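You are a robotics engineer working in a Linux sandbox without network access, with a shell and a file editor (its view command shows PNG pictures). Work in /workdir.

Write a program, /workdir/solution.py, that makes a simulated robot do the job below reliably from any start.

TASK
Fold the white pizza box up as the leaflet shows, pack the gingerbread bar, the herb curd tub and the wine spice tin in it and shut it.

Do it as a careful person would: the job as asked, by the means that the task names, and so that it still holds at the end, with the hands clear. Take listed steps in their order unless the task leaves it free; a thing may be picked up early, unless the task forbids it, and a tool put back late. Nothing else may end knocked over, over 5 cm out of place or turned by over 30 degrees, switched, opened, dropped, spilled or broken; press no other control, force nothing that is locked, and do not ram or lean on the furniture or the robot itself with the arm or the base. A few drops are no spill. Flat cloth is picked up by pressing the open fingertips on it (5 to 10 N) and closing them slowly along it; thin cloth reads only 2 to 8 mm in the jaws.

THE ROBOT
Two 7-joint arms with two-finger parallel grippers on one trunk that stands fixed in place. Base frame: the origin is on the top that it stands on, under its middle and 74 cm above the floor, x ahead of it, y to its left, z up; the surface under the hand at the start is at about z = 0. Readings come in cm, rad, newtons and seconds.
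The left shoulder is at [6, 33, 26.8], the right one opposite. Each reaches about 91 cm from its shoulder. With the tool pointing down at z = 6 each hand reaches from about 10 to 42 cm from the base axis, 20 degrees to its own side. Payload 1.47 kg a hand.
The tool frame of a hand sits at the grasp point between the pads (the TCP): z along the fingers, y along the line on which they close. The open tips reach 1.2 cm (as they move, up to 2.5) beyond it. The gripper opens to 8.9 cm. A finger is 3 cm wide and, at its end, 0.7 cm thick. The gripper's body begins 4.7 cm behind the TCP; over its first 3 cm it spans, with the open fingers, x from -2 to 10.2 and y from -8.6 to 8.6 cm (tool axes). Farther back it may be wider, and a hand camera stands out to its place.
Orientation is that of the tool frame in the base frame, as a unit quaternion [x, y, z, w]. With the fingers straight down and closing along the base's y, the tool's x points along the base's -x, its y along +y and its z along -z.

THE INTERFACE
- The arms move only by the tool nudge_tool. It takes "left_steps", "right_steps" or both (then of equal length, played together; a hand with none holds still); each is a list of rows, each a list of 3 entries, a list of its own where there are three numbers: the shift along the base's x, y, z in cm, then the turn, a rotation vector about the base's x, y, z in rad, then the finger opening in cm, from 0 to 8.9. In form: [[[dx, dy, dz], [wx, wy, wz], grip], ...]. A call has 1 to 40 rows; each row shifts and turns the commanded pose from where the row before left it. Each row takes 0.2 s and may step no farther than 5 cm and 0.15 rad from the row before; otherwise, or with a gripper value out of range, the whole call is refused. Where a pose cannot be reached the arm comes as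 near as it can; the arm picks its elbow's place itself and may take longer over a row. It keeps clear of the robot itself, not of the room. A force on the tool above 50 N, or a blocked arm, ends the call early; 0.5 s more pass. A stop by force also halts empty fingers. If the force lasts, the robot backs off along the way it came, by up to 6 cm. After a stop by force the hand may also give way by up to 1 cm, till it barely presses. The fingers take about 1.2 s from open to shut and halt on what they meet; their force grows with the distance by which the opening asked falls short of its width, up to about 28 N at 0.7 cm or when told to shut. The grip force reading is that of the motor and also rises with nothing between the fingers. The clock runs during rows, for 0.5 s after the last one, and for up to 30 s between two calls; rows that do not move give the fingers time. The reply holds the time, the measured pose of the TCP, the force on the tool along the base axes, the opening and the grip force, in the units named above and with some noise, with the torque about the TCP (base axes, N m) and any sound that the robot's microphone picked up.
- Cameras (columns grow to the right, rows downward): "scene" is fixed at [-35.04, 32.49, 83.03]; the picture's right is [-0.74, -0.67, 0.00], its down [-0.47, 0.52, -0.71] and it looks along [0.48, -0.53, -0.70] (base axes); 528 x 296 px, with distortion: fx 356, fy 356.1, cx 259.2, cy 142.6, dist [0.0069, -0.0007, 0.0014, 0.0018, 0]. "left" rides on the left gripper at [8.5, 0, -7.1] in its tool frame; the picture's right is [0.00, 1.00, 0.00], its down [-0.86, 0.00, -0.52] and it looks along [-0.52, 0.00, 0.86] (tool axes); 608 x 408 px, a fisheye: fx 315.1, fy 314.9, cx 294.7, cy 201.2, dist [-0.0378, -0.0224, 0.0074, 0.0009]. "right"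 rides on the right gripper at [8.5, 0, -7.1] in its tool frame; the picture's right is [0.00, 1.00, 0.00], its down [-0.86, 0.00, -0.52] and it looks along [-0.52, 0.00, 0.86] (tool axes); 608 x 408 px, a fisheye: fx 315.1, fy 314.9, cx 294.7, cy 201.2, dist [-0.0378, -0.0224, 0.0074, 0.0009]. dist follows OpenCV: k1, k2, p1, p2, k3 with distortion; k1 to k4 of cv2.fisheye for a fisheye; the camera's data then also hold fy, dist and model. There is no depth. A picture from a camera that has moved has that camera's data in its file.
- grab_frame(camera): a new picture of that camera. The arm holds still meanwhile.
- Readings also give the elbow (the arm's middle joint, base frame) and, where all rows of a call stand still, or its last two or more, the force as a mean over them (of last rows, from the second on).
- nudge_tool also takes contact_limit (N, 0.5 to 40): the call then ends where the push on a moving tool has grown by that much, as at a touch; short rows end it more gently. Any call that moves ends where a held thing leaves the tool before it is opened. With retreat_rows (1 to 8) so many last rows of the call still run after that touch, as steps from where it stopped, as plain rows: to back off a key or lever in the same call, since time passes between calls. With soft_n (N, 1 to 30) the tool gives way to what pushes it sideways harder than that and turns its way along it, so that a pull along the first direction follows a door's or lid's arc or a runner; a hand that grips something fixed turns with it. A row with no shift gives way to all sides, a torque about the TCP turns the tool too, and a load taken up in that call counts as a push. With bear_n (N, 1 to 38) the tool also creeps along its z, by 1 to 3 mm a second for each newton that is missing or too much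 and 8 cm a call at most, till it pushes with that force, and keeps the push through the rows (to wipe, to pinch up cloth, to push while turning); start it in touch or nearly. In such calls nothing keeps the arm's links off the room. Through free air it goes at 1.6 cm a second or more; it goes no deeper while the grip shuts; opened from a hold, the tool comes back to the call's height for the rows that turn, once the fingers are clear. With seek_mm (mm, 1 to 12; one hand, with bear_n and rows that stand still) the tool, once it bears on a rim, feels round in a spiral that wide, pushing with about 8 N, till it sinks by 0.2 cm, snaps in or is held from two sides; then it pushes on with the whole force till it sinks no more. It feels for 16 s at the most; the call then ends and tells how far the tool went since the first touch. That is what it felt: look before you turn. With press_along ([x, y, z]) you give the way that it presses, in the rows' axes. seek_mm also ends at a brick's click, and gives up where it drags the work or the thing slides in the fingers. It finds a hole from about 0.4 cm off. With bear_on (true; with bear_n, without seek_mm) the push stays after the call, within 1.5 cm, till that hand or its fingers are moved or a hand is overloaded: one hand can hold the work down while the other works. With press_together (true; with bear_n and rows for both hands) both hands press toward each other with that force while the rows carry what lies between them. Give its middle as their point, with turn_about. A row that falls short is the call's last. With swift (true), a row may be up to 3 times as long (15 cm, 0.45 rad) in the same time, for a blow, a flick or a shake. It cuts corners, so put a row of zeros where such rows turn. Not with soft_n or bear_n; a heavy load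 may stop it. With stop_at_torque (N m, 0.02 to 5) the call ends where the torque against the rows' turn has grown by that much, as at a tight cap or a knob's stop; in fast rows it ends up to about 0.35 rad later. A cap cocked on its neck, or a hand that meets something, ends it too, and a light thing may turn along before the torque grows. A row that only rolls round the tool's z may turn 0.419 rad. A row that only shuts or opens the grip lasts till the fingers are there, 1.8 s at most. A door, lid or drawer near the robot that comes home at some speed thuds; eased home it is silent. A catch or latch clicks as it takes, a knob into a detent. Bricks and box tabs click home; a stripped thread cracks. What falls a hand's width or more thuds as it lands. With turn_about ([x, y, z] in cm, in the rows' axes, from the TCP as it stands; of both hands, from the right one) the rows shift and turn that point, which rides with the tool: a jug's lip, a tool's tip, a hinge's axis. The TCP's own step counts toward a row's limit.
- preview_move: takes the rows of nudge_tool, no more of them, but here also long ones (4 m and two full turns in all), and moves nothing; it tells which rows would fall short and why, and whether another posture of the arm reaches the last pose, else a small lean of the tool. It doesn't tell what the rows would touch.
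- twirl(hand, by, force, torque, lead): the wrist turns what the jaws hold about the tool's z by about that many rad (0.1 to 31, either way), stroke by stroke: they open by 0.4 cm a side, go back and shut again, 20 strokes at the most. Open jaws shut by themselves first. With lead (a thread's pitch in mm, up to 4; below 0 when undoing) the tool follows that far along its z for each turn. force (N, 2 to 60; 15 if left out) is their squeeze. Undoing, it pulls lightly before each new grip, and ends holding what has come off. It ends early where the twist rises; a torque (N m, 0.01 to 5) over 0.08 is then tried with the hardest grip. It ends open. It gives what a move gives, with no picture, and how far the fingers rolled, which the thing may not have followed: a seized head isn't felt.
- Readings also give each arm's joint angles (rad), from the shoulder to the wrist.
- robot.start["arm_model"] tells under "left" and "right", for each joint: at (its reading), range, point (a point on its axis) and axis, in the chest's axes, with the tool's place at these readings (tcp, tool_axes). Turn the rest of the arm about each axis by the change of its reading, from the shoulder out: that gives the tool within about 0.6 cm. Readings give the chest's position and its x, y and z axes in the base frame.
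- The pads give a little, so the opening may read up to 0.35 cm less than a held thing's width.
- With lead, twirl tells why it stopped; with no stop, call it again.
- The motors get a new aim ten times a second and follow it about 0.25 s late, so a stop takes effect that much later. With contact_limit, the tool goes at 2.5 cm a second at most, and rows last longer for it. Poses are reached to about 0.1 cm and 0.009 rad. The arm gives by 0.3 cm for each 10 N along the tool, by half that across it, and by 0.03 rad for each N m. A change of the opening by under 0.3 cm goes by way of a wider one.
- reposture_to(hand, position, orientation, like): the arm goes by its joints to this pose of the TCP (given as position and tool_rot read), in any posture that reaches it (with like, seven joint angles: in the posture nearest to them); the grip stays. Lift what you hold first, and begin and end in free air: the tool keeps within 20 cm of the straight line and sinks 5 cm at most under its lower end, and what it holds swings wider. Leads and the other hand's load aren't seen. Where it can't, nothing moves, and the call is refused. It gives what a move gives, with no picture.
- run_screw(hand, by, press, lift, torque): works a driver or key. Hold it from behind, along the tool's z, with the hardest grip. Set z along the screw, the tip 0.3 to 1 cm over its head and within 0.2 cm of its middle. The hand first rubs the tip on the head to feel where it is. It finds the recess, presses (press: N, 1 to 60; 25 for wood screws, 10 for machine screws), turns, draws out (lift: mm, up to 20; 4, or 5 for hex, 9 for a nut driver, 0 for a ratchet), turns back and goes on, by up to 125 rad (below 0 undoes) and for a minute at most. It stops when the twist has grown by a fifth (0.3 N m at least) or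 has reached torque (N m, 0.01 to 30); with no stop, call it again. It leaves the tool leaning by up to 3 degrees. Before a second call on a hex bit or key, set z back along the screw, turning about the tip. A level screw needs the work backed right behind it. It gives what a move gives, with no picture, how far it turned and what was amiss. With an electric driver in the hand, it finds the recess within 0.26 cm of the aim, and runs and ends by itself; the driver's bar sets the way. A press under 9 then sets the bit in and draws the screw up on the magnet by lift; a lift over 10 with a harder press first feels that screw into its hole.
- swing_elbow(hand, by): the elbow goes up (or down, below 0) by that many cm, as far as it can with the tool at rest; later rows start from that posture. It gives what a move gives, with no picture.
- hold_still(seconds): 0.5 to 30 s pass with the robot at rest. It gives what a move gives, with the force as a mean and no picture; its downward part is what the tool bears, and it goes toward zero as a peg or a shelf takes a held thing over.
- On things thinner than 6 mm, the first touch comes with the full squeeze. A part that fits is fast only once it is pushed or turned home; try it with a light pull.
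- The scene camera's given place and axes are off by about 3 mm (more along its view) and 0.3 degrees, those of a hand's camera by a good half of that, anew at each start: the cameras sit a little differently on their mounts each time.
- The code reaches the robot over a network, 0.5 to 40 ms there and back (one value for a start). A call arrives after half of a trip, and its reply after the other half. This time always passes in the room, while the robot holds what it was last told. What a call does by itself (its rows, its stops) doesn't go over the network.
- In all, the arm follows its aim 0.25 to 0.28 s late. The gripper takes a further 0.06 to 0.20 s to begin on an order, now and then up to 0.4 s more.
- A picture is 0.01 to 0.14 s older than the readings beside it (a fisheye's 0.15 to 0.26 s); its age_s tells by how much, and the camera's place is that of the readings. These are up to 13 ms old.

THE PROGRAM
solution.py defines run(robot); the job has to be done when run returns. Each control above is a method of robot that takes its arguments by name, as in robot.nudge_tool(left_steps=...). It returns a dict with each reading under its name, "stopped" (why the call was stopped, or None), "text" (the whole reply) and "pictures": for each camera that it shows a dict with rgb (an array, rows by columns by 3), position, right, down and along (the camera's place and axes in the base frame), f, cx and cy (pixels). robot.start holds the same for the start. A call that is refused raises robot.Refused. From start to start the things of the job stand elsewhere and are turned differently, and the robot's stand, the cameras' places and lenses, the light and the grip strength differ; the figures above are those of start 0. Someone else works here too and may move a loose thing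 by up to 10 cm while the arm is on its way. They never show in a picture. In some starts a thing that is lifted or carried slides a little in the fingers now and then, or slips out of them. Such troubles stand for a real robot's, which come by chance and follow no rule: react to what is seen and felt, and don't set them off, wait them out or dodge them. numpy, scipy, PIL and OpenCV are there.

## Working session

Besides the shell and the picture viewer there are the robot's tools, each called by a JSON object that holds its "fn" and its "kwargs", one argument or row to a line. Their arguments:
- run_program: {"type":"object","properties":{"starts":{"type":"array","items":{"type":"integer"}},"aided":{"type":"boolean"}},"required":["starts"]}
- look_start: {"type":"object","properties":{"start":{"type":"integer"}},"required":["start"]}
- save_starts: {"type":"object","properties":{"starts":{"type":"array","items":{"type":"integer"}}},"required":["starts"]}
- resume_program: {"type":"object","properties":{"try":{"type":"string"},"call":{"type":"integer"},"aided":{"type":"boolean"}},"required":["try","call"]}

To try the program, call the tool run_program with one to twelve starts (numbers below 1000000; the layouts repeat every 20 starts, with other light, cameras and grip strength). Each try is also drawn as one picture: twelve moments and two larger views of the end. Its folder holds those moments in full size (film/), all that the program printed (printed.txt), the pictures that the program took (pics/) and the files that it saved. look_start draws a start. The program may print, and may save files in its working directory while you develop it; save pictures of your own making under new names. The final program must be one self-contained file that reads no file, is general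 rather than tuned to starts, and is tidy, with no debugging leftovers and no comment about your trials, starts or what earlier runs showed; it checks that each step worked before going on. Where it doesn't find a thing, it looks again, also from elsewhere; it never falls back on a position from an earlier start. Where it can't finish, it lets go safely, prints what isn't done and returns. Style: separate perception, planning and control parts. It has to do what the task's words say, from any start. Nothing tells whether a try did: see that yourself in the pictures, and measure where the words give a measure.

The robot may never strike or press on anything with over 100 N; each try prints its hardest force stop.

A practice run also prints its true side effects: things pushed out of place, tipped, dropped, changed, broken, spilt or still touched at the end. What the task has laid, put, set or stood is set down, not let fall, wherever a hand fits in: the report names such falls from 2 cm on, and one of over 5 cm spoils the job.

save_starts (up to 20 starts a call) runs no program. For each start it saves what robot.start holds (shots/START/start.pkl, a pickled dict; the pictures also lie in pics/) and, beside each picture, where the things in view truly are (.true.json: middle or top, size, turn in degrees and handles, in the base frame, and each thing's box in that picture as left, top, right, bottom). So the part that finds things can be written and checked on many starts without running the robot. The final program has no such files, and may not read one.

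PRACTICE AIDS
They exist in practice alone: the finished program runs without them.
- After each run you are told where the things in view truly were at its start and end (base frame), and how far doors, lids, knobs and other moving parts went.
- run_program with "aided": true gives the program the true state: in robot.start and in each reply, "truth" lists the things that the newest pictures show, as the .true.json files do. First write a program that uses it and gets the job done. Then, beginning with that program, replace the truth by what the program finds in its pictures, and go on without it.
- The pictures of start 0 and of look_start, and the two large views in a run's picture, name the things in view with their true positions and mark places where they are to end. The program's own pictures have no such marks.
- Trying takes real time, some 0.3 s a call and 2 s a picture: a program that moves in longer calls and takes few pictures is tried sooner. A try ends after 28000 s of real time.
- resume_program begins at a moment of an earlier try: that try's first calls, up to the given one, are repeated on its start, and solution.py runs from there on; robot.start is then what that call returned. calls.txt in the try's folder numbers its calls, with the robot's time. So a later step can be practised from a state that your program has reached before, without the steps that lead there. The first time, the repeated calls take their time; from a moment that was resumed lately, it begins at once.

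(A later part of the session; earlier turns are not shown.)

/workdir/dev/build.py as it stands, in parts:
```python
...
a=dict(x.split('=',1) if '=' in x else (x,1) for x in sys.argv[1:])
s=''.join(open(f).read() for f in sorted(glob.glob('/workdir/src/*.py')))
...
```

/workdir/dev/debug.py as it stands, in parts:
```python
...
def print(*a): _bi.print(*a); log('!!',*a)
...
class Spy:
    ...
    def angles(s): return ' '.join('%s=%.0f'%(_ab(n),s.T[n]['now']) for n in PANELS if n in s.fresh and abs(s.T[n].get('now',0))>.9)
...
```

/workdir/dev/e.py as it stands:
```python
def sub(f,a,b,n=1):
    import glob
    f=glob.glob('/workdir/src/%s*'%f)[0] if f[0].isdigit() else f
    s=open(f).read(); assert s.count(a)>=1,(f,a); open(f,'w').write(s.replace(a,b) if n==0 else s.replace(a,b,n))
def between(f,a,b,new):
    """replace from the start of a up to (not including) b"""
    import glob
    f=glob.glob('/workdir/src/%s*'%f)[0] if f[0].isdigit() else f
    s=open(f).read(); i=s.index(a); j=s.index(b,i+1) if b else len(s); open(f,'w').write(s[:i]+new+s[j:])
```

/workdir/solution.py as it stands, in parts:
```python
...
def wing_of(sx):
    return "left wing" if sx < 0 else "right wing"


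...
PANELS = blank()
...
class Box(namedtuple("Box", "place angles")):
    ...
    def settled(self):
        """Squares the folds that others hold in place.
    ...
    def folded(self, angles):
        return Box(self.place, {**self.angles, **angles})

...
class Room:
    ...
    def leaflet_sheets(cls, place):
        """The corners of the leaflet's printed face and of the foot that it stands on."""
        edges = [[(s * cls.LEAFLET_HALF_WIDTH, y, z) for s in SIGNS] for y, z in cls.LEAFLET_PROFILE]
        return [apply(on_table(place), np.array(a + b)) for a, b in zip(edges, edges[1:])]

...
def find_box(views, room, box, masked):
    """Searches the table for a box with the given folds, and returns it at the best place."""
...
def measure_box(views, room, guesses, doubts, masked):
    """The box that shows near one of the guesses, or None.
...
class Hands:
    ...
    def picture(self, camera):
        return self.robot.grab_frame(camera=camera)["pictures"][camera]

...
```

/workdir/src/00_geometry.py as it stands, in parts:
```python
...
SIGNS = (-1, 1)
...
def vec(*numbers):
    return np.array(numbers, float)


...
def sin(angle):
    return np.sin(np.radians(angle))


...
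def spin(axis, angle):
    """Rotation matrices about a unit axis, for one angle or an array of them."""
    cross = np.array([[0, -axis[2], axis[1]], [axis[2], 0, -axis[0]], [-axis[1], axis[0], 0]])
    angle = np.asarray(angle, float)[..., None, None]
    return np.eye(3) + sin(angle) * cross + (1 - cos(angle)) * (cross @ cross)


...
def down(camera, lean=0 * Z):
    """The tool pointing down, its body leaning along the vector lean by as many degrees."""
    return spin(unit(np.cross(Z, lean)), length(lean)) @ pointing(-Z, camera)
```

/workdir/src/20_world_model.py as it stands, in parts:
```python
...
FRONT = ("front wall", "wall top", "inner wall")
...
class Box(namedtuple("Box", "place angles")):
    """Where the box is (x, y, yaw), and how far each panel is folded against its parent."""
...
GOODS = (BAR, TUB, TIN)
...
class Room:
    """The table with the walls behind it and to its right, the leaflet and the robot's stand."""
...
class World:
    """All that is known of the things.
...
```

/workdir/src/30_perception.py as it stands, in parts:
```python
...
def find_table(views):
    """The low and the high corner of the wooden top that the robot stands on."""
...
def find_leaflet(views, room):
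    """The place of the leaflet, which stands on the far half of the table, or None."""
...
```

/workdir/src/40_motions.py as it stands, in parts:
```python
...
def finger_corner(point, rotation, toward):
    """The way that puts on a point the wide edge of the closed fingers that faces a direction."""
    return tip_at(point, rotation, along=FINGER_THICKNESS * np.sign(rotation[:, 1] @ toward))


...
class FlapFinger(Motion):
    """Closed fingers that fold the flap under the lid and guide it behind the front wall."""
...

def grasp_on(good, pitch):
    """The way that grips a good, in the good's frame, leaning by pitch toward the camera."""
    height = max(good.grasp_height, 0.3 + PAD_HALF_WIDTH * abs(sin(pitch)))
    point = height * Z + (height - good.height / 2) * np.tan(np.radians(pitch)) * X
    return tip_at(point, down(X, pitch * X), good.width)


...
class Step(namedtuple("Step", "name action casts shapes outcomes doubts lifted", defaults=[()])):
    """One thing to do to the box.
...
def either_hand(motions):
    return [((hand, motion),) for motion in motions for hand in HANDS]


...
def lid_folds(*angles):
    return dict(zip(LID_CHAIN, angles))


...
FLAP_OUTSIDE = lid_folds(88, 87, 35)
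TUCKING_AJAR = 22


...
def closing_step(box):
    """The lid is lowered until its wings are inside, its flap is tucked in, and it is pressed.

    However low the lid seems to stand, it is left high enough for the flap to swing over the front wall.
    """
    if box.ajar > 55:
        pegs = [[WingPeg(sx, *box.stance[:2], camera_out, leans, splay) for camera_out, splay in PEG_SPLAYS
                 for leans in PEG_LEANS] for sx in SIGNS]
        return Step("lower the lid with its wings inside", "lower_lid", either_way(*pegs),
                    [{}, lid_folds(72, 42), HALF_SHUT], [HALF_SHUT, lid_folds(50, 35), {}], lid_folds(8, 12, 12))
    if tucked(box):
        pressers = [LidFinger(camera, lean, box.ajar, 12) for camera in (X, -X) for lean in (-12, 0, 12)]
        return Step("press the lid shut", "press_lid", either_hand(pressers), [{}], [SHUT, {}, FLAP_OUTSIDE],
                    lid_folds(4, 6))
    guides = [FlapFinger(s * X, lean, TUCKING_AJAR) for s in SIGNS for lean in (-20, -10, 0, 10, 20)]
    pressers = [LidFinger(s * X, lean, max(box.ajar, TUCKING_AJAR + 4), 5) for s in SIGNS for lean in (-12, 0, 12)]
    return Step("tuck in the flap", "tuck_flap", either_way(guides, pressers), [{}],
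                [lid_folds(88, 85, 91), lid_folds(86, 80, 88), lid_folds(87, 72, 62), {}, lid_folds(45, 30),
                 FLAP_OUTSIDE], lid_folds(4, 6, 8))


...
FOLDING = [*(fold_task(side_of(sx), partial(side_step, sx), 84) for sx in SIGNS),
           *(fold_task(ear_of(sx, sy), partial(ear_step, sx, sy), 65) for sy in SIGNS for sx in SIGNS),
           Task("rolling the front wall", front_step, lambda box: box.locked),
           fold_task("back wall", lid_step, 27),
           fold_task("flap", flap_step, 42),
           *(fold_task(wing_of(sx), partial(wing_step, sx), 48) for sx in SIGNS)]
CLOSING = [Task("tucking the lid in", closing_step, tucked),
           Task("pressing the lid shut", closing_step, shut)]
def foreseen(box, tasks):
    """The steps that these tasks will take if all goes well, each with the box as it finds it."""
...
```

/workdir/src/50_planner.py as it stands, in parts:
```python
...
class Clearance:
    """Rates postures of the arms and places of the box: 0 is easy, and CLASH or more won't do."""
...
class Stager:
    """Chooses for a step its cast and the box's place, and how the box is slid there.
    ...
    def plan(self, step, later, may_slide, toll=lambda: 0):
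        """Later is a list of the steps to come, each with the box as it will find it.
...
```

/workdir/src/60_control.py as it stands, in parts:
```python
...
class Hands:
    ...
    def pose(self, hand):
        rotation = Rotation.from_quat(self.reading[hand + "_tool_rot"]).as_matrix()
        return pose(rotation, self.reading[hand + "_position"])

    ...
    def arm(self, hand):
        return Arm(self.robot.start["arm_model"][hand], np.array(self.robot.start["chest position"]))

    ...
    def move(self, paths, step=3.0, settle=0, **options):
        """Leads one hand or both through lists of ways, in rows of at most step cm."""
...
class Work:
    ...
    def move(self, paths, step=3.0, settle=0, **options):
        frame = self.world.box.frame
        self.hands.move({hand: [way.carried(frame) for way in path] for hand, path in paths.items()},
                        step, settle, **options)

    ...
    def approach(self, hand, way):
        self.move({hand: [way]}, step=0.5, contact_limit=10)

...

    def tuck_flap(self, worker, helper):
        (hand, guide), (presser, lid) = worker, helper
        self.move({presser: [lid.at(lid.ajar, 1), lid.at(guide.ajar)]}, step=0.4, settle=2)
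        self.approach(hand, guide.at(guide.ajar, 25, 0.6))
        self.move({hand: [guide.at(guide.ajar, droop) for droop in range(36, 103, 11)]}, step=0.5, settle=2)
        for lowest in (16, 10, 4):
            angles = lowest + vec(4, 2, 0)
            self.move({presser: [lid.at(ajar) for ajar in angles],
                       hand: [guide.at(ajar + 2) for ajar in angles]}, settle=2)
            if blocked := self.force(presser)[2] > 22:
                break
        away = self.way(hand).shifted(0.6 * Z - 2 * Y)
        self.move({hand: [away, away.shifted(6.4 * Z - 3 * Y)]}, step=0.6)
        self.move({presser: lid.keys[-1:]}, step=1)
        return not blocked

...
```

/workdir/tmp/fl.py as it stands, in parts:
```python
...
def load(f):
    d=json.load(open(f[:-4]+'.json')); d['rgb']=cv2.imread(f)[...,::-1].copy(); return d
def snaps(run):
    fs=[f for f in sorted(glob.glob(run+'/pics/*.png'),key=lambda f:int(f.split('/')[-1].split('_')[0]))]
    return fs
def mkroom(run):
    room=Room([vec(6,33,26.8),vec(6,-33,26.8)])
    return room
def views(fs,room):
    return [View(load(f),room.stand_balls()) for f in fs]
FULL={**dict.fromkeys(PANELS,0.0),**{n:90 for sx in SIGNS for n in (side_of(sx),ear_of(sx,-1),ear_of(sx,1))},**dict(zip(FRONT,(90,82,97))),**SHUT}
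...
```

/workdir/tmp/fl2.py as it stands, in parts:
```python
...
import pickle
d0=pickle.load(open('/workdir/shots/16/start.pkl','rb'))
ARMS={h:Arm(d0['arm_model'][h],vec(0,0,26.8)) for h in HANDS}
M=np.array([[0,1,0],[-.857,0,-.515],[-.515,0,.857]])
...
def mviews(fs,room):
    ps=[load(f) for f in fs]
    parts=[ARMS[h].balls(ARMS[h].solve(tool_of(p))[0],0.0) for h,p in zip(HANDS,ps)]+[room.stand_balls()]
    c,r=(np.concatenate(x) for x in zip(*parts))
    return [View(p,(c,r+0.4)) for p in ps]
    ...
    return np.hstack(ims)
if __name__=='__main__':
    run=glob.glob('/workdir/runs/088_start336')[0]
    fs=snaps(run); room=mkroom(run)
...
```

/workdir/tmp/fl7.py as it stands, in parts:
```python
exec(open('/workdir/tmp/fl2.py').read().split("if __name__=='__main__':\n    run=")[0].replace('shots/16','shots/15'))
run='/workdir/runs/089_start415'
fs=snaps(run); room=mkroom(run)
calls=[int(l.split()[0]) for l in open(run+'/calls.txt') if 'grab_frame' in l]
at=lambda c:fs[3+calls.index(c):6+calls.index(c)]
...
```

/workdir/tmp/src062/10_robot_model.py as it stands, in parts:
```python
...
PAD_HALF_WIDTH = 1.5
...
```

View /workdir/tmp/a.png

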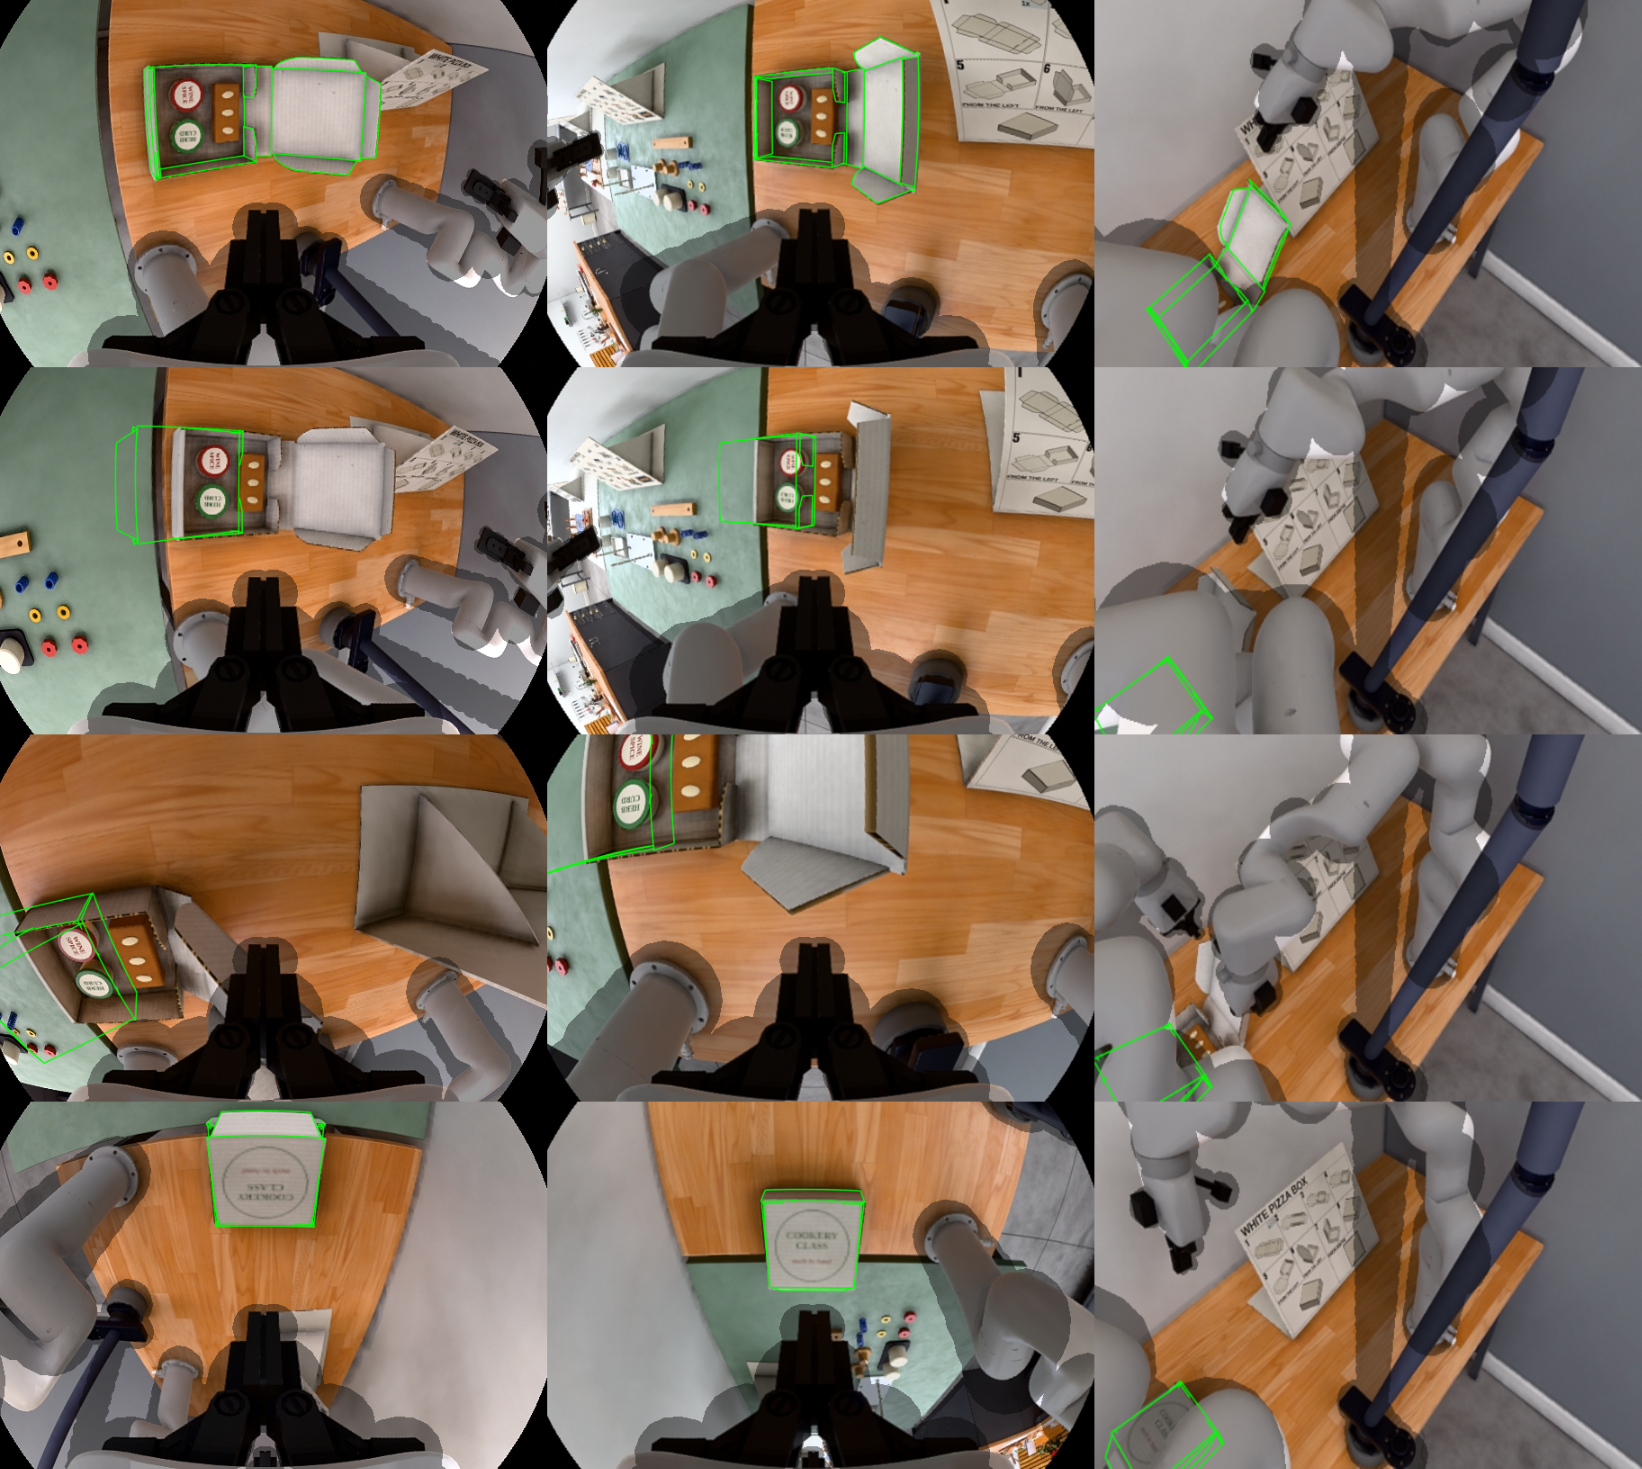

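```bash
cd /workdir && cat > tmp/ed.py <<'EOF'
exec(open('dev/e.py').read())
sub('40','''def grasp_on(good, pitch):''','''class FlapHook(Motion):
    """Closed fingers that slant in under a flap that lies over the front wall, and lift the lid by it."""

    touches = ["lid", "flap", *FRONT]
    PATH = ((-13, 10), (-12.5, 1.9), (-9, 1.9), (-9, 5.6), (-8, 6.4), (-7.2, 10), (-11, 9.5), (-13, 13))

    def __init__(self, camera, slant, skew):
        rotation = spin(Z, skew) @ down(camera, -slant * Y)
        corner = PAD_HALF_WIDTH * abs(sin(skew))
        self.keys = [finger_corner(vec(0, y - corner, z), rotation, Y) for y, z in self.PATH]
        self.cost = (55 - slant) / 5 + abs(skew) / 10


def grasp_on(good, pitch):''')
sub('40','''    However low the lid seems to stand, it is left high enough for the flap to swing over the front wall.
''','''    The flap swings over the front wall only while the lid is ajar, so a lid that has come down too far is lifted.
''')
sub('40','''    guides = [FlapFinger(s * X, lean, TUCKING_AJAR)''','''    if box.ajar < 15 and box.angles["flap"] < 62:
        hooks = [FlapHook(s * X, slant, skew) for s in SIGNS for slant in (55, 45, 37) for skew in (0, -25, 25)]
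        return Step("lift the flap off the front wall", "hook_flap", either_hand(hooks), [{}, READY_TO_TUCK],
                    [READY_TO_TUCK, {}, lid_folds(87, 80, 88)], lid_folds(4, 8, 8))
    guides = [FlapFinger(s * X, lean, TUCKING_AJAR)''')
sub('40','''TUCKING_AJAR = 22
''','''READY_TO_TUCK = lid_folds(86, 66, 58)
TUCKING_AJAR = 22
''')
sub('60','''    def tuck_flap(self, worker, helper):''','''    def hook_flap(self, worker):
        hand, hook = worker
        self.approach(hand, hook.keys[1])
        self.move({hand: hook.keys[2:]}, step=0.5, settle=2)
        return True

    def tuck_flap(self, worker, helper):''')
EOF
python3 tmp/ed.py; sed -n '/^class Motion/,/^def finger_corner/p' src/40_motions.py; sed -n '/^def down/,/^def /p' src/*.py | head -12; sed -n '70,200p' dev/debug.py | grep -n -i -A22 "resum" | head -60; cat dev/build.py
```

```text
class Motion:
    """Its keys are the ways that span it, from the one it hovers at to the one it leaves at.

    It may touch the panels in touches, and cost is what speaks against it at any place.
    """
    keys = ()
    touches = ()
    cost = 0.0

    @cached_property
    def trail(self):
        """The keys, with more ways between those that lie far apart."""
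        ways = self.keys[:1]
        for start, end in zip(self.keys, self.keys[1:]):
            offset, turn = difference(start.pose, end.pose)
            count = int((length(offset) + 12 * length(turn)) / 10) + 1
            ways += [Way(each, end.grip) for each in between(start.pose, end.pose, count)]
        return ways


def slope(angle):
    """The direction that rises from Y by this angle."""
    return vec(0, cos(angle), sin(angle))


def lid_point(back, lid, along, inward=0.0):
    """A point so far along the lid from its hinge, and so far off its inner face."""
    return (vec(0, END_Y, CARD / 2) + WALL * slope(back) + along * slope(back + lid)
            + inward * slope(back + lid + 90))


def finger_corner(point, rotation, toward):
def down(camera, lean=0 * Z):
    """The tool pointing down, its body leaning along the vector lean by as many degrees."""
    return spin(unit(np.cross(Z, lean)), length(lean)) @ pointing(-Z, camera)


# ======================================================================================
# Models: the robot
# ======================================================================================

class Way(namedtuple("Way", "pose grip")):
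    """A pose of the tool with a finger opening."""

62:if RESUME:
63:    _S=_pk.loads(_b64.b64decode(RESUME))
64-    def _survey(self):
65-        w=self.world; G={g.name:g for g in GOODS}
66-        w.box=Box(*_S['box']); w.loose={G[n]:p for n,p in _S['loose'].items()}; w.packed={G[n]:p for n,p in _S['packed'].items()}
67-        w.room.table=_S['table']; w.room.leaflet=_S['leaflet']; SPY.job.tasks=SPY.job.tasks[-_S['left']:]
68-    Lookout.survey=_survey
69-_run=run
70-def run(robot):
71-    global SPY
72-    SPY=Spy(robot); t0=_time.time()
73:    if RESUME: SPY.start.update(_S['start'])
74-    try: _run(SPY)
75-    except _Enough: log('enough')
76-    except Exception: log(_tb.format_exc()); raise
77-    log('END cpu %.0f real %.0f'%(_time.process_time(),_time.time()-t0),SPY.angles())
"""build.py [final] [until=NAME] [resume=RUNDIR:CALL] [verbose]"""
import sys,glob,pickle,base64
a=dict(x.split('=',1) if '=' in x else (x,1) for x in sys.argv[1:])
s=''.join(open(f).read() for f in sorted(glob.glob('/workdir/src/*.py')))
if 'final' not in a:
    R,n=None,0
    if 'resume' in a:
        d,n=a['resume'].split(':'); n=int(n); d=glob.glob('/workdir/runs/%s*'%d); assert len(d)==1,d
        S=pickle.load(open(d[0]+'/states.pkl','rb')); R=base64.b64encode(pickle.dumps(S[n])).decode(); print(d[0])
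    s+='\nUNTIL=%r; RESUME=%r; N0=%d; VERBOSE=%r; COUNT_REFUSED=1; CHEAT=%r\n'%(a.get('until'),R,n,'verbose' in a,'cheat' in a)+open('/workdir/dev/debug.py').read()
    if 'extra' in a: s+=open(a['extra']).read()
compile(s,'solution.py','exec'); open('/workdir/solution.py','w').write(s); print(len(s.split('\n')),'lines')
```

```bash
cd /workdir && export OMP_NUM_THREADS=1 OPENBLAS_NUM_THREADS=1 && python3 dev/build.py final && cat > tmp/fl8.py <<'EOF'
exec(open('/workdir/tmp/fl2.py').read().split("if __name__=='__main__':\n    run=")[0].replace('shots/16','shots/15'))
run='/workdir/runs/089_start415'
fs=snaps(run); room=Room([a.shoulder for a in ARMS.values()])
room.table=find_table(views(fs[:3],room)+mviews(fs[3:6],room))
room.leaflet=find_leaflet(mviews(fs[3:6],room),room)
w=World(room); w.loose={}; w.packed={g:vec(*g.berth[:2],0) for g in GOODS}
w.box=Box(vec(34.3,32.5,179.5),{**FULL,**lid_folds(88.5,81.5,47)})
pickle.dump({801:dict(box=tuple(w.box),loose={},packed={g.name:p for g,p in w.packed.items()},table=room.table,leaflet=room.leaflet,left=2,start={k:d0[k] for k in('arm_model','chest position')})},open(run+'/states.pkl','wb'))
st=Stager(Clearance(w,ARMS))
for place in ((34.3,32.5,179.5),(34.7,34.2,179),(31.2,23.3,195),(22.9,6.9,181),(26.5,2.5,180),(27.3,-2,170),(24.4,11,180),(19.3,-16,291),(31.7,15.9,272),(17,14.7,247),(22.1,15.4,178)):
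    w.box=Box(vec(*place),{**FULL,**lid_folds(88.5,86,45)}); step=closing_step(w.box); t=time.time()
    p=st.plan(step,[],False); h,m=p.cast[0]
    print(place,step.name,round(p.cost,1),h,m.keys[0].pose[:3,2]*10,round(time.time()-t,1),flush=True)
EOF
python3 tmp/fl8.py; grep -n "^CLASH" src/*.py; python3 dev/build.py resume=089_start415:801 verbose
```

```text
2871 lines
(34.3, 32.5, 179.5) lift the flap off the front wall 4.1 left [ 0.   8.2 -5.7] 0.1
(34.7, 34.2, 179) lift the flap off the front wall 4.1 left [ 0.   8.2 -5.7] 0.1
(31.2, 23.3, 195) lift the flap off the front wall 1.3 left [ 0.   8.2 -5.7] 0.1
(22.9, 6.9, 181) lift the flap off the front wall 3.9 left [ 3.5  7.4 -5.7] 0.1
(26.5, 2.5, 180) lift the flap off the front wall 86.6 left [ 3.5  7.4 -5.7] 0.1
(27.3, -2, 170) lift the flap off the front wall 71.6 left [ 0.   8.2 -5.7] 0.1
(24.4, 11, 180) lift the flap off the front wall 3.6 left [ 3.5  7.4 -5.7] 0.1
(19.3, -16, 291) lift the flap off the front wall 4.6 right [ 3.5  7.4 -5.7] 0.1
(31.7, 15.9, 272) lift the flap off the front wall 24.9 left [ 0.   8.2 -5.7] 0.1
(17, 14.7, 247) lift the flap off the front wall 4.1 left [-3.5  7.4 -5.7] 0.1
(22.1, 15.4, 178) lift the flap off the front wall 3.6 left [ 3.5  7.4 -5.7] 0.1
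src/50_planner.py:7:CLASH = 20.0
/workdir/runs/089_start415
3019 lines
```

{"fn": "resume_program", "kwargs": {
  "try": "runs/089_start415",
  "call": 801,
  "aided": true
}}

```text
start 415: the program ran to its end; ended at 1537 s after 48 calls; force stops 0; side effects: none; picture: runs/090_start415/film.png
truly, at the start (base frame, cm): white pizza box middle [12.1, -15.9, 0.2], turned -177.0 degrees; gingerbread bar middle [24.2, -55.0, 1.0], turned 142.0 degrees; white pizza box inside top [12.1, -16.1, 0.3], turned -177.0 degrees; herb curd tub middle [24.0, 20.5, 1.3], turned 103.0 degrees; wine spice tin middle [23.3, 12.0, 1.1], turned -163.0 degrees; leaflet middle [42.8, -24.2, 13.3], turned -85.0 degrees; white pizza box left front ear middle [22.0, -4.1, 0.2], turned to -0.0 degrees (shut 90.0, open 0.0); white pizza box left lid wing middle [22.9, -37.2, 0.2], turned to 0.0 degrees (shut 90.0, open 0.0); white pizza box left side middle [22.6, -15.3, 0.2], turned to 0.0 degrees (shut 90.0, open 0.0); white pizza box lid flap middle [13.9, -47.5, 0.2], turned to 0.0 degrees (shut 90.0, open 0.0); white pizza box left back ear middle [23.2, -26.3, 0.2], turned to 0.0 degrees (shut 90.0, open 0.0); white pizza box lid middle [13.3, -37.5, 0.2], turned to 0.0 degrees (shut 90.0, open 0.0); white pizza box front wall middle [11.4, -4.8, 0.2], turned to -0.0 degrees (shut 90.0, open 0.0); white pizza box wall top middle [11.3, -2.1, 0.2], turned to -0.0 degrees (shut 90.0, open 0.0); white pizza box inner wall middle [11.1, 0.6, 0.2], turned to 0.0 degrees (shut 90.0, open 0.0)
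truly, at the end (base frame, cm): white pizza box wall top middle [34.7, 40.6, 5.0], turned to 81.4 degrees (shut 90.0, open 0.0); white pizza box lid flap middle [34.7, 39.8, 3.2], turned to 88.8 degrees (shut 90.0, open 0.0); white pizza box back wall middle [34.4, 23.5, 2.6], turned to 88.3 degrees (shut 90.0, open 0.0); white pizza box front wall middle [34.7, 40.9, 2.6], turned to 89.5 degrees (shut 90.0, open 0.0); white pizza box inner wall middle [34.7, 40.2, 2.7], turned to 97.7 degrees (shut 90.0, open 0.0); white pizza box lid middle [34.5, 31.6, 5.1], turned to 91.0 degrees (shut 90.0, open 0.0); white pizza box left side middle [42.7, 32.1, 2.6], turned to 89.1 degrees (shut 90.0, open 0.0); white pizza box right side middle [26.4, 32.3, 2.6], turned to 89.4 degrees (shut 90.0, open 0.0); wooden follower middle [20.0, 73.0, 2.0], turned -90.0 degrees; pressing bar middle [28.0, 74.0, 0.8], turned -88.0 degrees; herb cheese middle [10.0, 71.7, 3.1], turned -90.0 degrees
truly, parts that move: white pizza box left front ear turns from 90 (shut) to 0 (open) degrees: -0 at the start, -78.8 to 162.3 on the way, 89.6 at the end; white pizza box left lid wing turns from 90 (shut) to 0 (open) degrees: 0 at the start, 0 to 125.3 on the way, 87.5 at the end; white pizza box left side turns from 90 (shut) to 0 (open) degrees: 0 at the start, 0 to 161.6 on the way, 89.1 at the end; white pizza box lid flap turns from 90 (shut) to 0 (open) degrees: 0 at the start, -9.9 to 126.2 on the way, 88.8 at the end; white pizza box left back ear turns from 90 (shut) to 0 (open) degrees: 0 at the start, -78.8 to 161.2 on the way, 89.5 at the end; white pizza box lid turns from 90 (shut) to 0 (open) degrees: 0 at the start, -1.5 to 91 on the way, 91 at the end; white pizza box front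 wall turns from 90 (shut) to 0 (open) degrees: -0 at the start, -0 to 90.6 on the way, 89.5 at the end; white pizza box wall top turns from 90 (shut) to 0 (open) degrees: -0 at the start, -0.2 to 97.3 on the way, 81.4 at the end
```

```bash
cd /workdir && cut -c1-220 runs/090_start415/log.txt | head -30; cut -c1-200 runs/090_start415/all.txt | head -24
```

```text
#801 == lift the flap off the front wall t1462
#801   cast L:FlapHook c4.1 
#815   saw [ 34.5  32.4 178.5] BW=85(84) Ld=66(67) F=49(49)
#815 == tuck in the flap t1484
#815   cast L:FlapFinger R:LidFinger c3.0 
#835   saw [ 34.6  32.3 179. ] BW=90(88) Ld=88(87) F=90(91)
#835 == press the lid shut t1518
#835   cast R:LidFinger c3.0 
#849   saw [ 34.5  32.3 179. ] BW=90(88) Ld=90(91)
#849 END cpu 12 real 75 FW=90 WT=81 IW=98 BW=88 Ld=91 F=89 LS=89 RS=89
>>> == lift the flap off the front wall t1462
>>>   cast L:FlapHook c4.1 
#802 1465 rep L(0.06 -13.43 9.43) w0.00 F(1 0 0) q[-0.9  0.3 -0.   2.2  0.5  1.5 -1.2] d(-0.2 0.2 -0)  
#803 1466 hol d(-0.2 0.2 -0)  
#807 1471 nud L(-0.07 -12.87 1.26) w0.00 F(0 -0 -1) d(-0.2 0.2 -0) FW=90 WT=81 BW=90 Ld=78 F=56 LS=89 LW=87 LBE=90 RS=89 
#808 1479 nud L(-0.19 -12.73 11.19) w0.00 F(0 0 1) d(-0.2 0.2 -0) FW=90 WT=81 BW=84 Ld=67 F=49 LS=89 LW=87 LBE=89 RS=89 
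#809 1481 nud L(-0.07 -13.46 12.39) w0.00 F(0 -0 0) d(-0.2 0.2 -0) FW=90 WT=81 BW=84 Ld=67 F=49 LS=89 LW=87 LBE=89 RS=89 
#810 1482 rep L(5.26 -16.11 34.81) w0.00 F(0 1 0) q[-1.1 -0.5 -0.   2.2  0.5  1.8 -1. ] d(-0.2 0.2 -0)  
#811 1484 rep R(-0.12 11.72 37.35) w0.01 F(-0 0 1) q[1.  0.3 0.  1.2 0.1 1.5 2.6] d(-0.2 0.2 -0)  
#812 1484 hol d(-0.2 0.2 -0)  
>>>   saw [ 34.5  32.4 178.5] BW=85(84) Ld=66(67) F=49(49)
>>> == tuck in the flap t1484
>>>   cast L:FlapFinger R:LidFinger c3.0 
#816 1489 rep L(0.03 -11.06 13.74) w0.00 F(0 1 -1) q[-0.6 -0.3 -0.   2.6  0.3  1.1 -0.8] d(-0.0 0.1 0)  
#817 1491 rep R(0.02 7.61 11.61) w0.01 F(1 1 0) q[1.1 0.5 0.  1.6 0.1 0.8 1. ] d(-0.0 0.1 0)  
#818 1492 hol d(-0.0 0.1 0)  
#822 1497 nud R(-0.02 4.83 6.88) w0.01 F(-1 1 3) d(-0.0 0.1 0) FW=90 WT=81 IW=98 BW=86 Ld=72 F=49 LS=89 LW=87 LFE=90 LBE=89 RS=89 
#823 1499 nud L(-0.03 -9.80 10.15) w0.00 F(-0 -1 0) d(-0.0 0.1 0) FW=90 WT=81 IW=98 BW=86 Ld=72 F=49 LS=89 LW=87 LFE=90 LBE=89 RS=89 
#824 1503 nud L(-0.11 -6.59 7.82) w0.00 F(1 -5 1) R(-0.02 5.04 6.78) w0.01 F(-0 3 3) d(-0.0 0.2 0) FW=90 WT=81 IW=98 BW=85 Ld=74 F=123 LS=89 LW=87 LFE=90 LBE=89 RS=89 
#825 1504 nud L(-0.14 -6.87 6.87) w0.00 F(-1 -5 -1) R(-0.01 4.79 6.45) w0.01 F(1 5 8) d(-0.0 0.2 0) FW=90 WT=81 IW=98 BW=87 Ld=76 F=126 LS=89 LW=87 LFE=90 LBE=89 RS=89 
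#826 1506 nud L(-0.14 -7.35 5.75) w0.00 F(-2 -5 -3) R(-0.03 4.49 6.13) w0.01 F(3 6 10) d(-0.1 0.2 0) FW=90 WT=81 IW=98 BW=89 Ld=78 F=123 LS=89 LW=87 LFE=90 LBE=90 RS=89 
#827 1508 nud L(0.05 -8.09 5.69) w0.00 F(0 -4 -2) R(-0.03 4.32 6.00) w0.01 F(0 3 12) d(-0.1 0.2 0) FW=90 WT=81 IW=98 BW=90 Ld=78 F=107 LS=89 LW=87 LFE=90 LBE=90 RS=89 
#828 1511 nud L(-0.09 -12.99 12.73) w0.00 F(-0 -0 -1) R(-0.01 4.41 5.46) w0.01 F(-1 0 5) d(-0.0 0.2 0) FW=90 WT=81 IW=98 BW=88 Ld=87 F=91 LS=89 LW=88 LFE=90 LBE=90 RS=89 
#829 1513 nud R(0.04 5.53 12.31) w0.01 F(-0 0 0) d(-0.0 0.2 0) FW=90 WT=81 IW=98 BW=88 Ld=87 F=91 LS=89 LW=88 LFE=90 LBE=90 RS=89 
```

```bash
cd /workdir && export OMP_NUM_THREADS=1 OPENBLAS_NUM_THREADS=1 && sed -i 's/if box.ajar < 15 and box.angles\["flap"\] < 62:/if box.ajar < 15 and box.angles["flap"] < 55:/' src/40_motions.py && python3 dev/build.py final && cp solution.py tmp/final_v6.py && diff tmp/final_v5.py solution.py; echo long: $(awk 'length>120' solution.py | wc -l); grep -c "open(\|truth\|DEBUG\|pickle" solution.py; cat > tmp/fl9.py <<'EOF'
exec(open('/workdir/tmp/fl2.py').read().split("if __name__=='__main__':\n    run=")[0].replace('shots/16','shots/15'))
print([s.action for s,_ in foreseen(Box(np.zeros(3),dict.fromkeys(PANELS,0.0)),FOLDING+CLOSING)])
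run='/workdir/runs/089_start415'
fs=snaps(run); S=pickle.load(open(run+'/states.pkl','rb'))[801]; room=mkroom(run); room.table,room.leaflet=S['table'],S['leaflet']; MK=room.leaflet_sheets(room.leaflet)
calls=[int(l.split()[0]) for l in open(run+'/calls.txt') if 'grab_frame' in l]
at=lambda c:fs[3+calls.index(c):6+calls.index(c)]
box=Box(vec(34.3,26.1,178),{**FULL,**lid_folds(17,59,40.5),wing_of(1):64,wing_of(-1):64})
step=closing_step(box); vs=mviews(at(799),room); g=[box.folded(o) for o in step.outcomes]
b=measure_box(vs,room,g,step.doubts,MK) or measure_box(vs,room,[find_box(vs,room,x,MK) for x in g],step.doubts,MK)
b=b.settled(); print(step.name,'->',b.place,np.array(b.stance),'->',closing_step(b).name)
EOF
timeout 90 python3 tmp/fl9.py
```

```text
2871 lines
1273a1274,1286
> class FlapHook(Motion):
>     """Closed fingers that slant in under a flap that lies over the front wall, and lift the lid by it."""
> 
>     touches = ["lid", "flap", *FRONT]
>     PATH = ((-13, 10), (-12.5, 1.9), (-9, 1.9), (-9, 5.6), (-8, 6.4), (-7.2, 10), (-11, 9.5), (-13, 13))
> 
>     def __init__(self, camera, slant, skew):
>         rotation = spin(Z, skew) @ down(camera, -slant * Y)
>         corner = PAD_HALF_WIDTH * abs(sin(skew))
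>         self.keys = [finger_corner(vec(0, y - corner, z), rotation, Y) for y, z in self.PATH]
>         self.cost = (55 - slant) / 5 + abs(skew) / 10
> 
> 
1443a1457
> READY_TO_TUCK = lid_folds(86, 66, 58)
1458c1472
<     However low the lid seems to stand, it is left high enough for the flap to swing over the front wall.
---
>     The flap swings over the front wall only while the lid is ajar, so a lid that has come down too far is lifted.
1468a1483,1486
>     if box.ajar < 15 and box.angles["flap"] < 55:
>         hooks = [FlapHook(s * X, slant, skew) for s in SIGNS for slant in (55, 45, 37) for skew in (0, -25, 25)]
>         return Step("lift the flap off the front wall", "hook_flap", either_hand(hooks), [{}, READY_TO_TUCK],
>                     [READY_TO_TUCK, {}, lid_folds(87, 80, 88)], lid_folds(4, 8, 8))
2510a2529,2534
> 
>     def hook_flap(self, worker):
>         hand, hook = worker
>         self.approach(hand, hook.keys[1])
>         self.move({hand: hook.keys[2:]}, step=0.5, settle=2)
>         return True
long: 0
0
['peel', 'fold_side', 'peel', 'fold_side', 'fold_ear', 'fold_ear', 'fold_ear', 'fold_ear', 'peel', 'roll_front', 'lift_lid', 'raise_lid', 'bend_lid', 'fold_wing', 'fold_wing', 'lower_lid', 'tuck_flap', 'press_lid']
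lower the lid with its wings inside -> [ 34.3  32.3 179.2] [93.  75.5 53. ] -> lift the flap off the front wall
```

View /workdir/runs/090_start415/film.png

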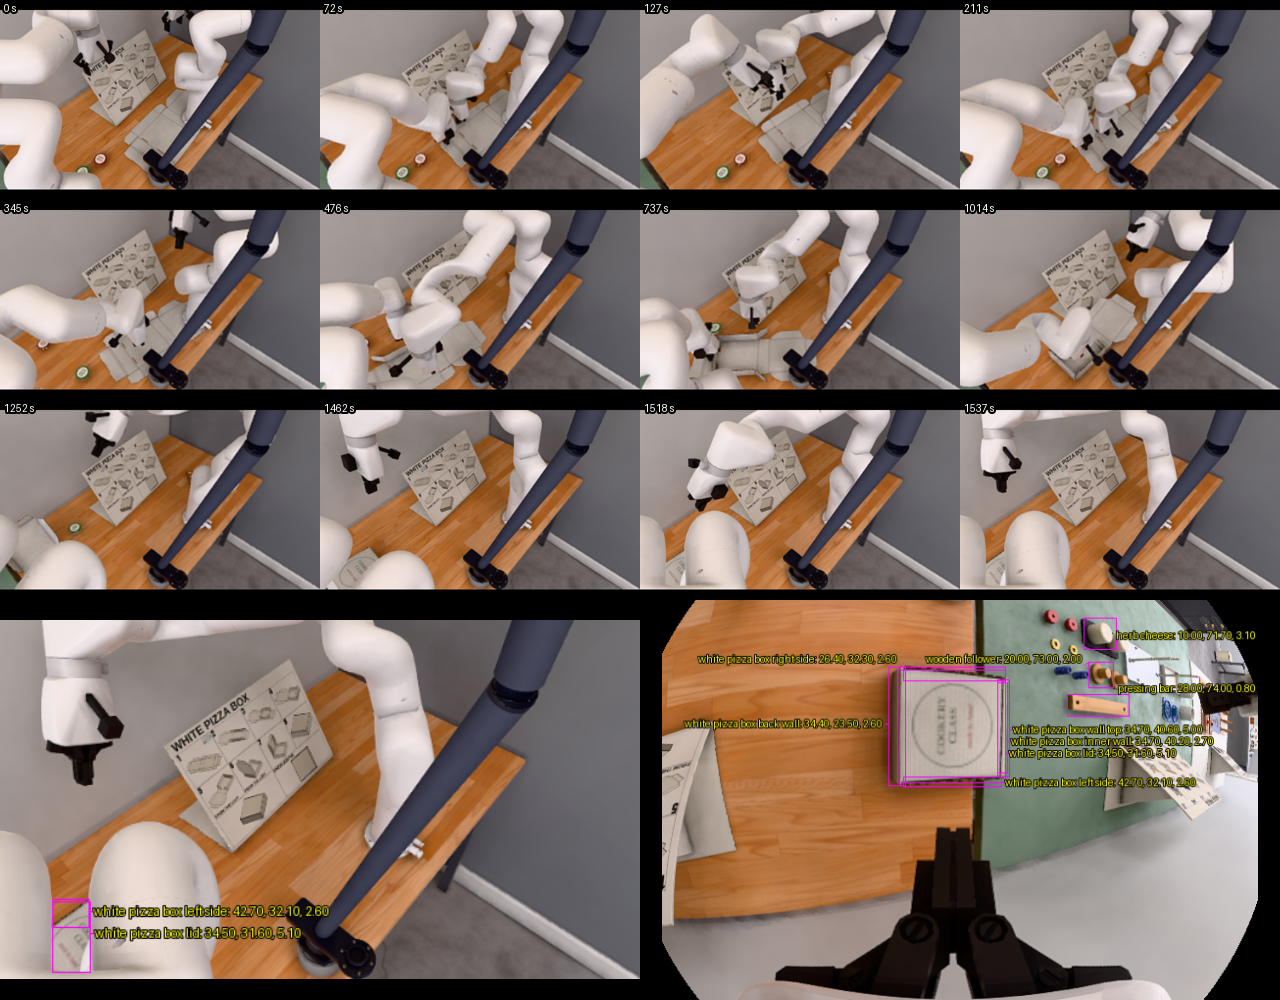

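```bash
cd /workdir && export OMP_NUM_THREADS=1 OPENBLAS_NUM_THREADS=1 && sed -i 's/if box.ajar < 15 and box.angles\["flap"\] < 55:/if box.ajar < 15 and box.angles["flap"] < 60:/' src/40_motions.py && python3 dev/build.py final && diff tmp/final_v6.py solution.py; cp solution.py tmp/final_v6.py; timeout 60 python3 tmp/fl9.py; tail -8 solution.py; grep -c "DEBUG\|SPY" solution.py; grep -h "Could not\|Stopped" runs/089_*/printed.txt
```

```text
2871 lines
1483c1483
<     if box.ajar < 15 and box.angles["flap"] < 55:
---
>     if box.ajar < 15 and box.angles["flap"] < 60:
['peel', 'fold_side', 'peel', 'fold_side', 'fold_ear', 'fold_ear', 'fold_ear', 'fold_ear', 'peel', 'roll_front', 'lift_lid', 'raise_lid', 'bend_lid', 'fold_wing', 'fold_wing', 'lower_lid', 'tuck_flap', 'press_lid']
lower the lid with its wings inside -> [ 34.3  32.3 179.2] [93.  75.5 53. ] -> lift the flap off the front wall

def run(robot):
    job = Job(robot)
    try:
        job.run()
    except (Trouble, robot.Refused) as trouble:
        print(f"Stopped, as {trouble}. Not done: {', '.join(job.undone())}.")
        job.pilot.let_go()
0
Could not pack the gingerbread bar, as the gingerbread bar is no longer in the fingers.
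Could not pack the gingerbread bar, as the load slipped out of the fingers.
Could not pack the herb curd tub, as the herb curd tub has been moved.
Could not fold in the right back ear, as the load slipped out of the fingers.
Could not pack the wine spice tin, as the fingers did not close on the wine spice tin.
Stopped, as tucking the lid in does not succeed. Not done: tucking the lid in, pressing the lid shut.
Could not lift the right side, as the fingers did not close on the herb curd tub.
Could not pack the gingerbread bar, as the load slipped out of the fingers.
```

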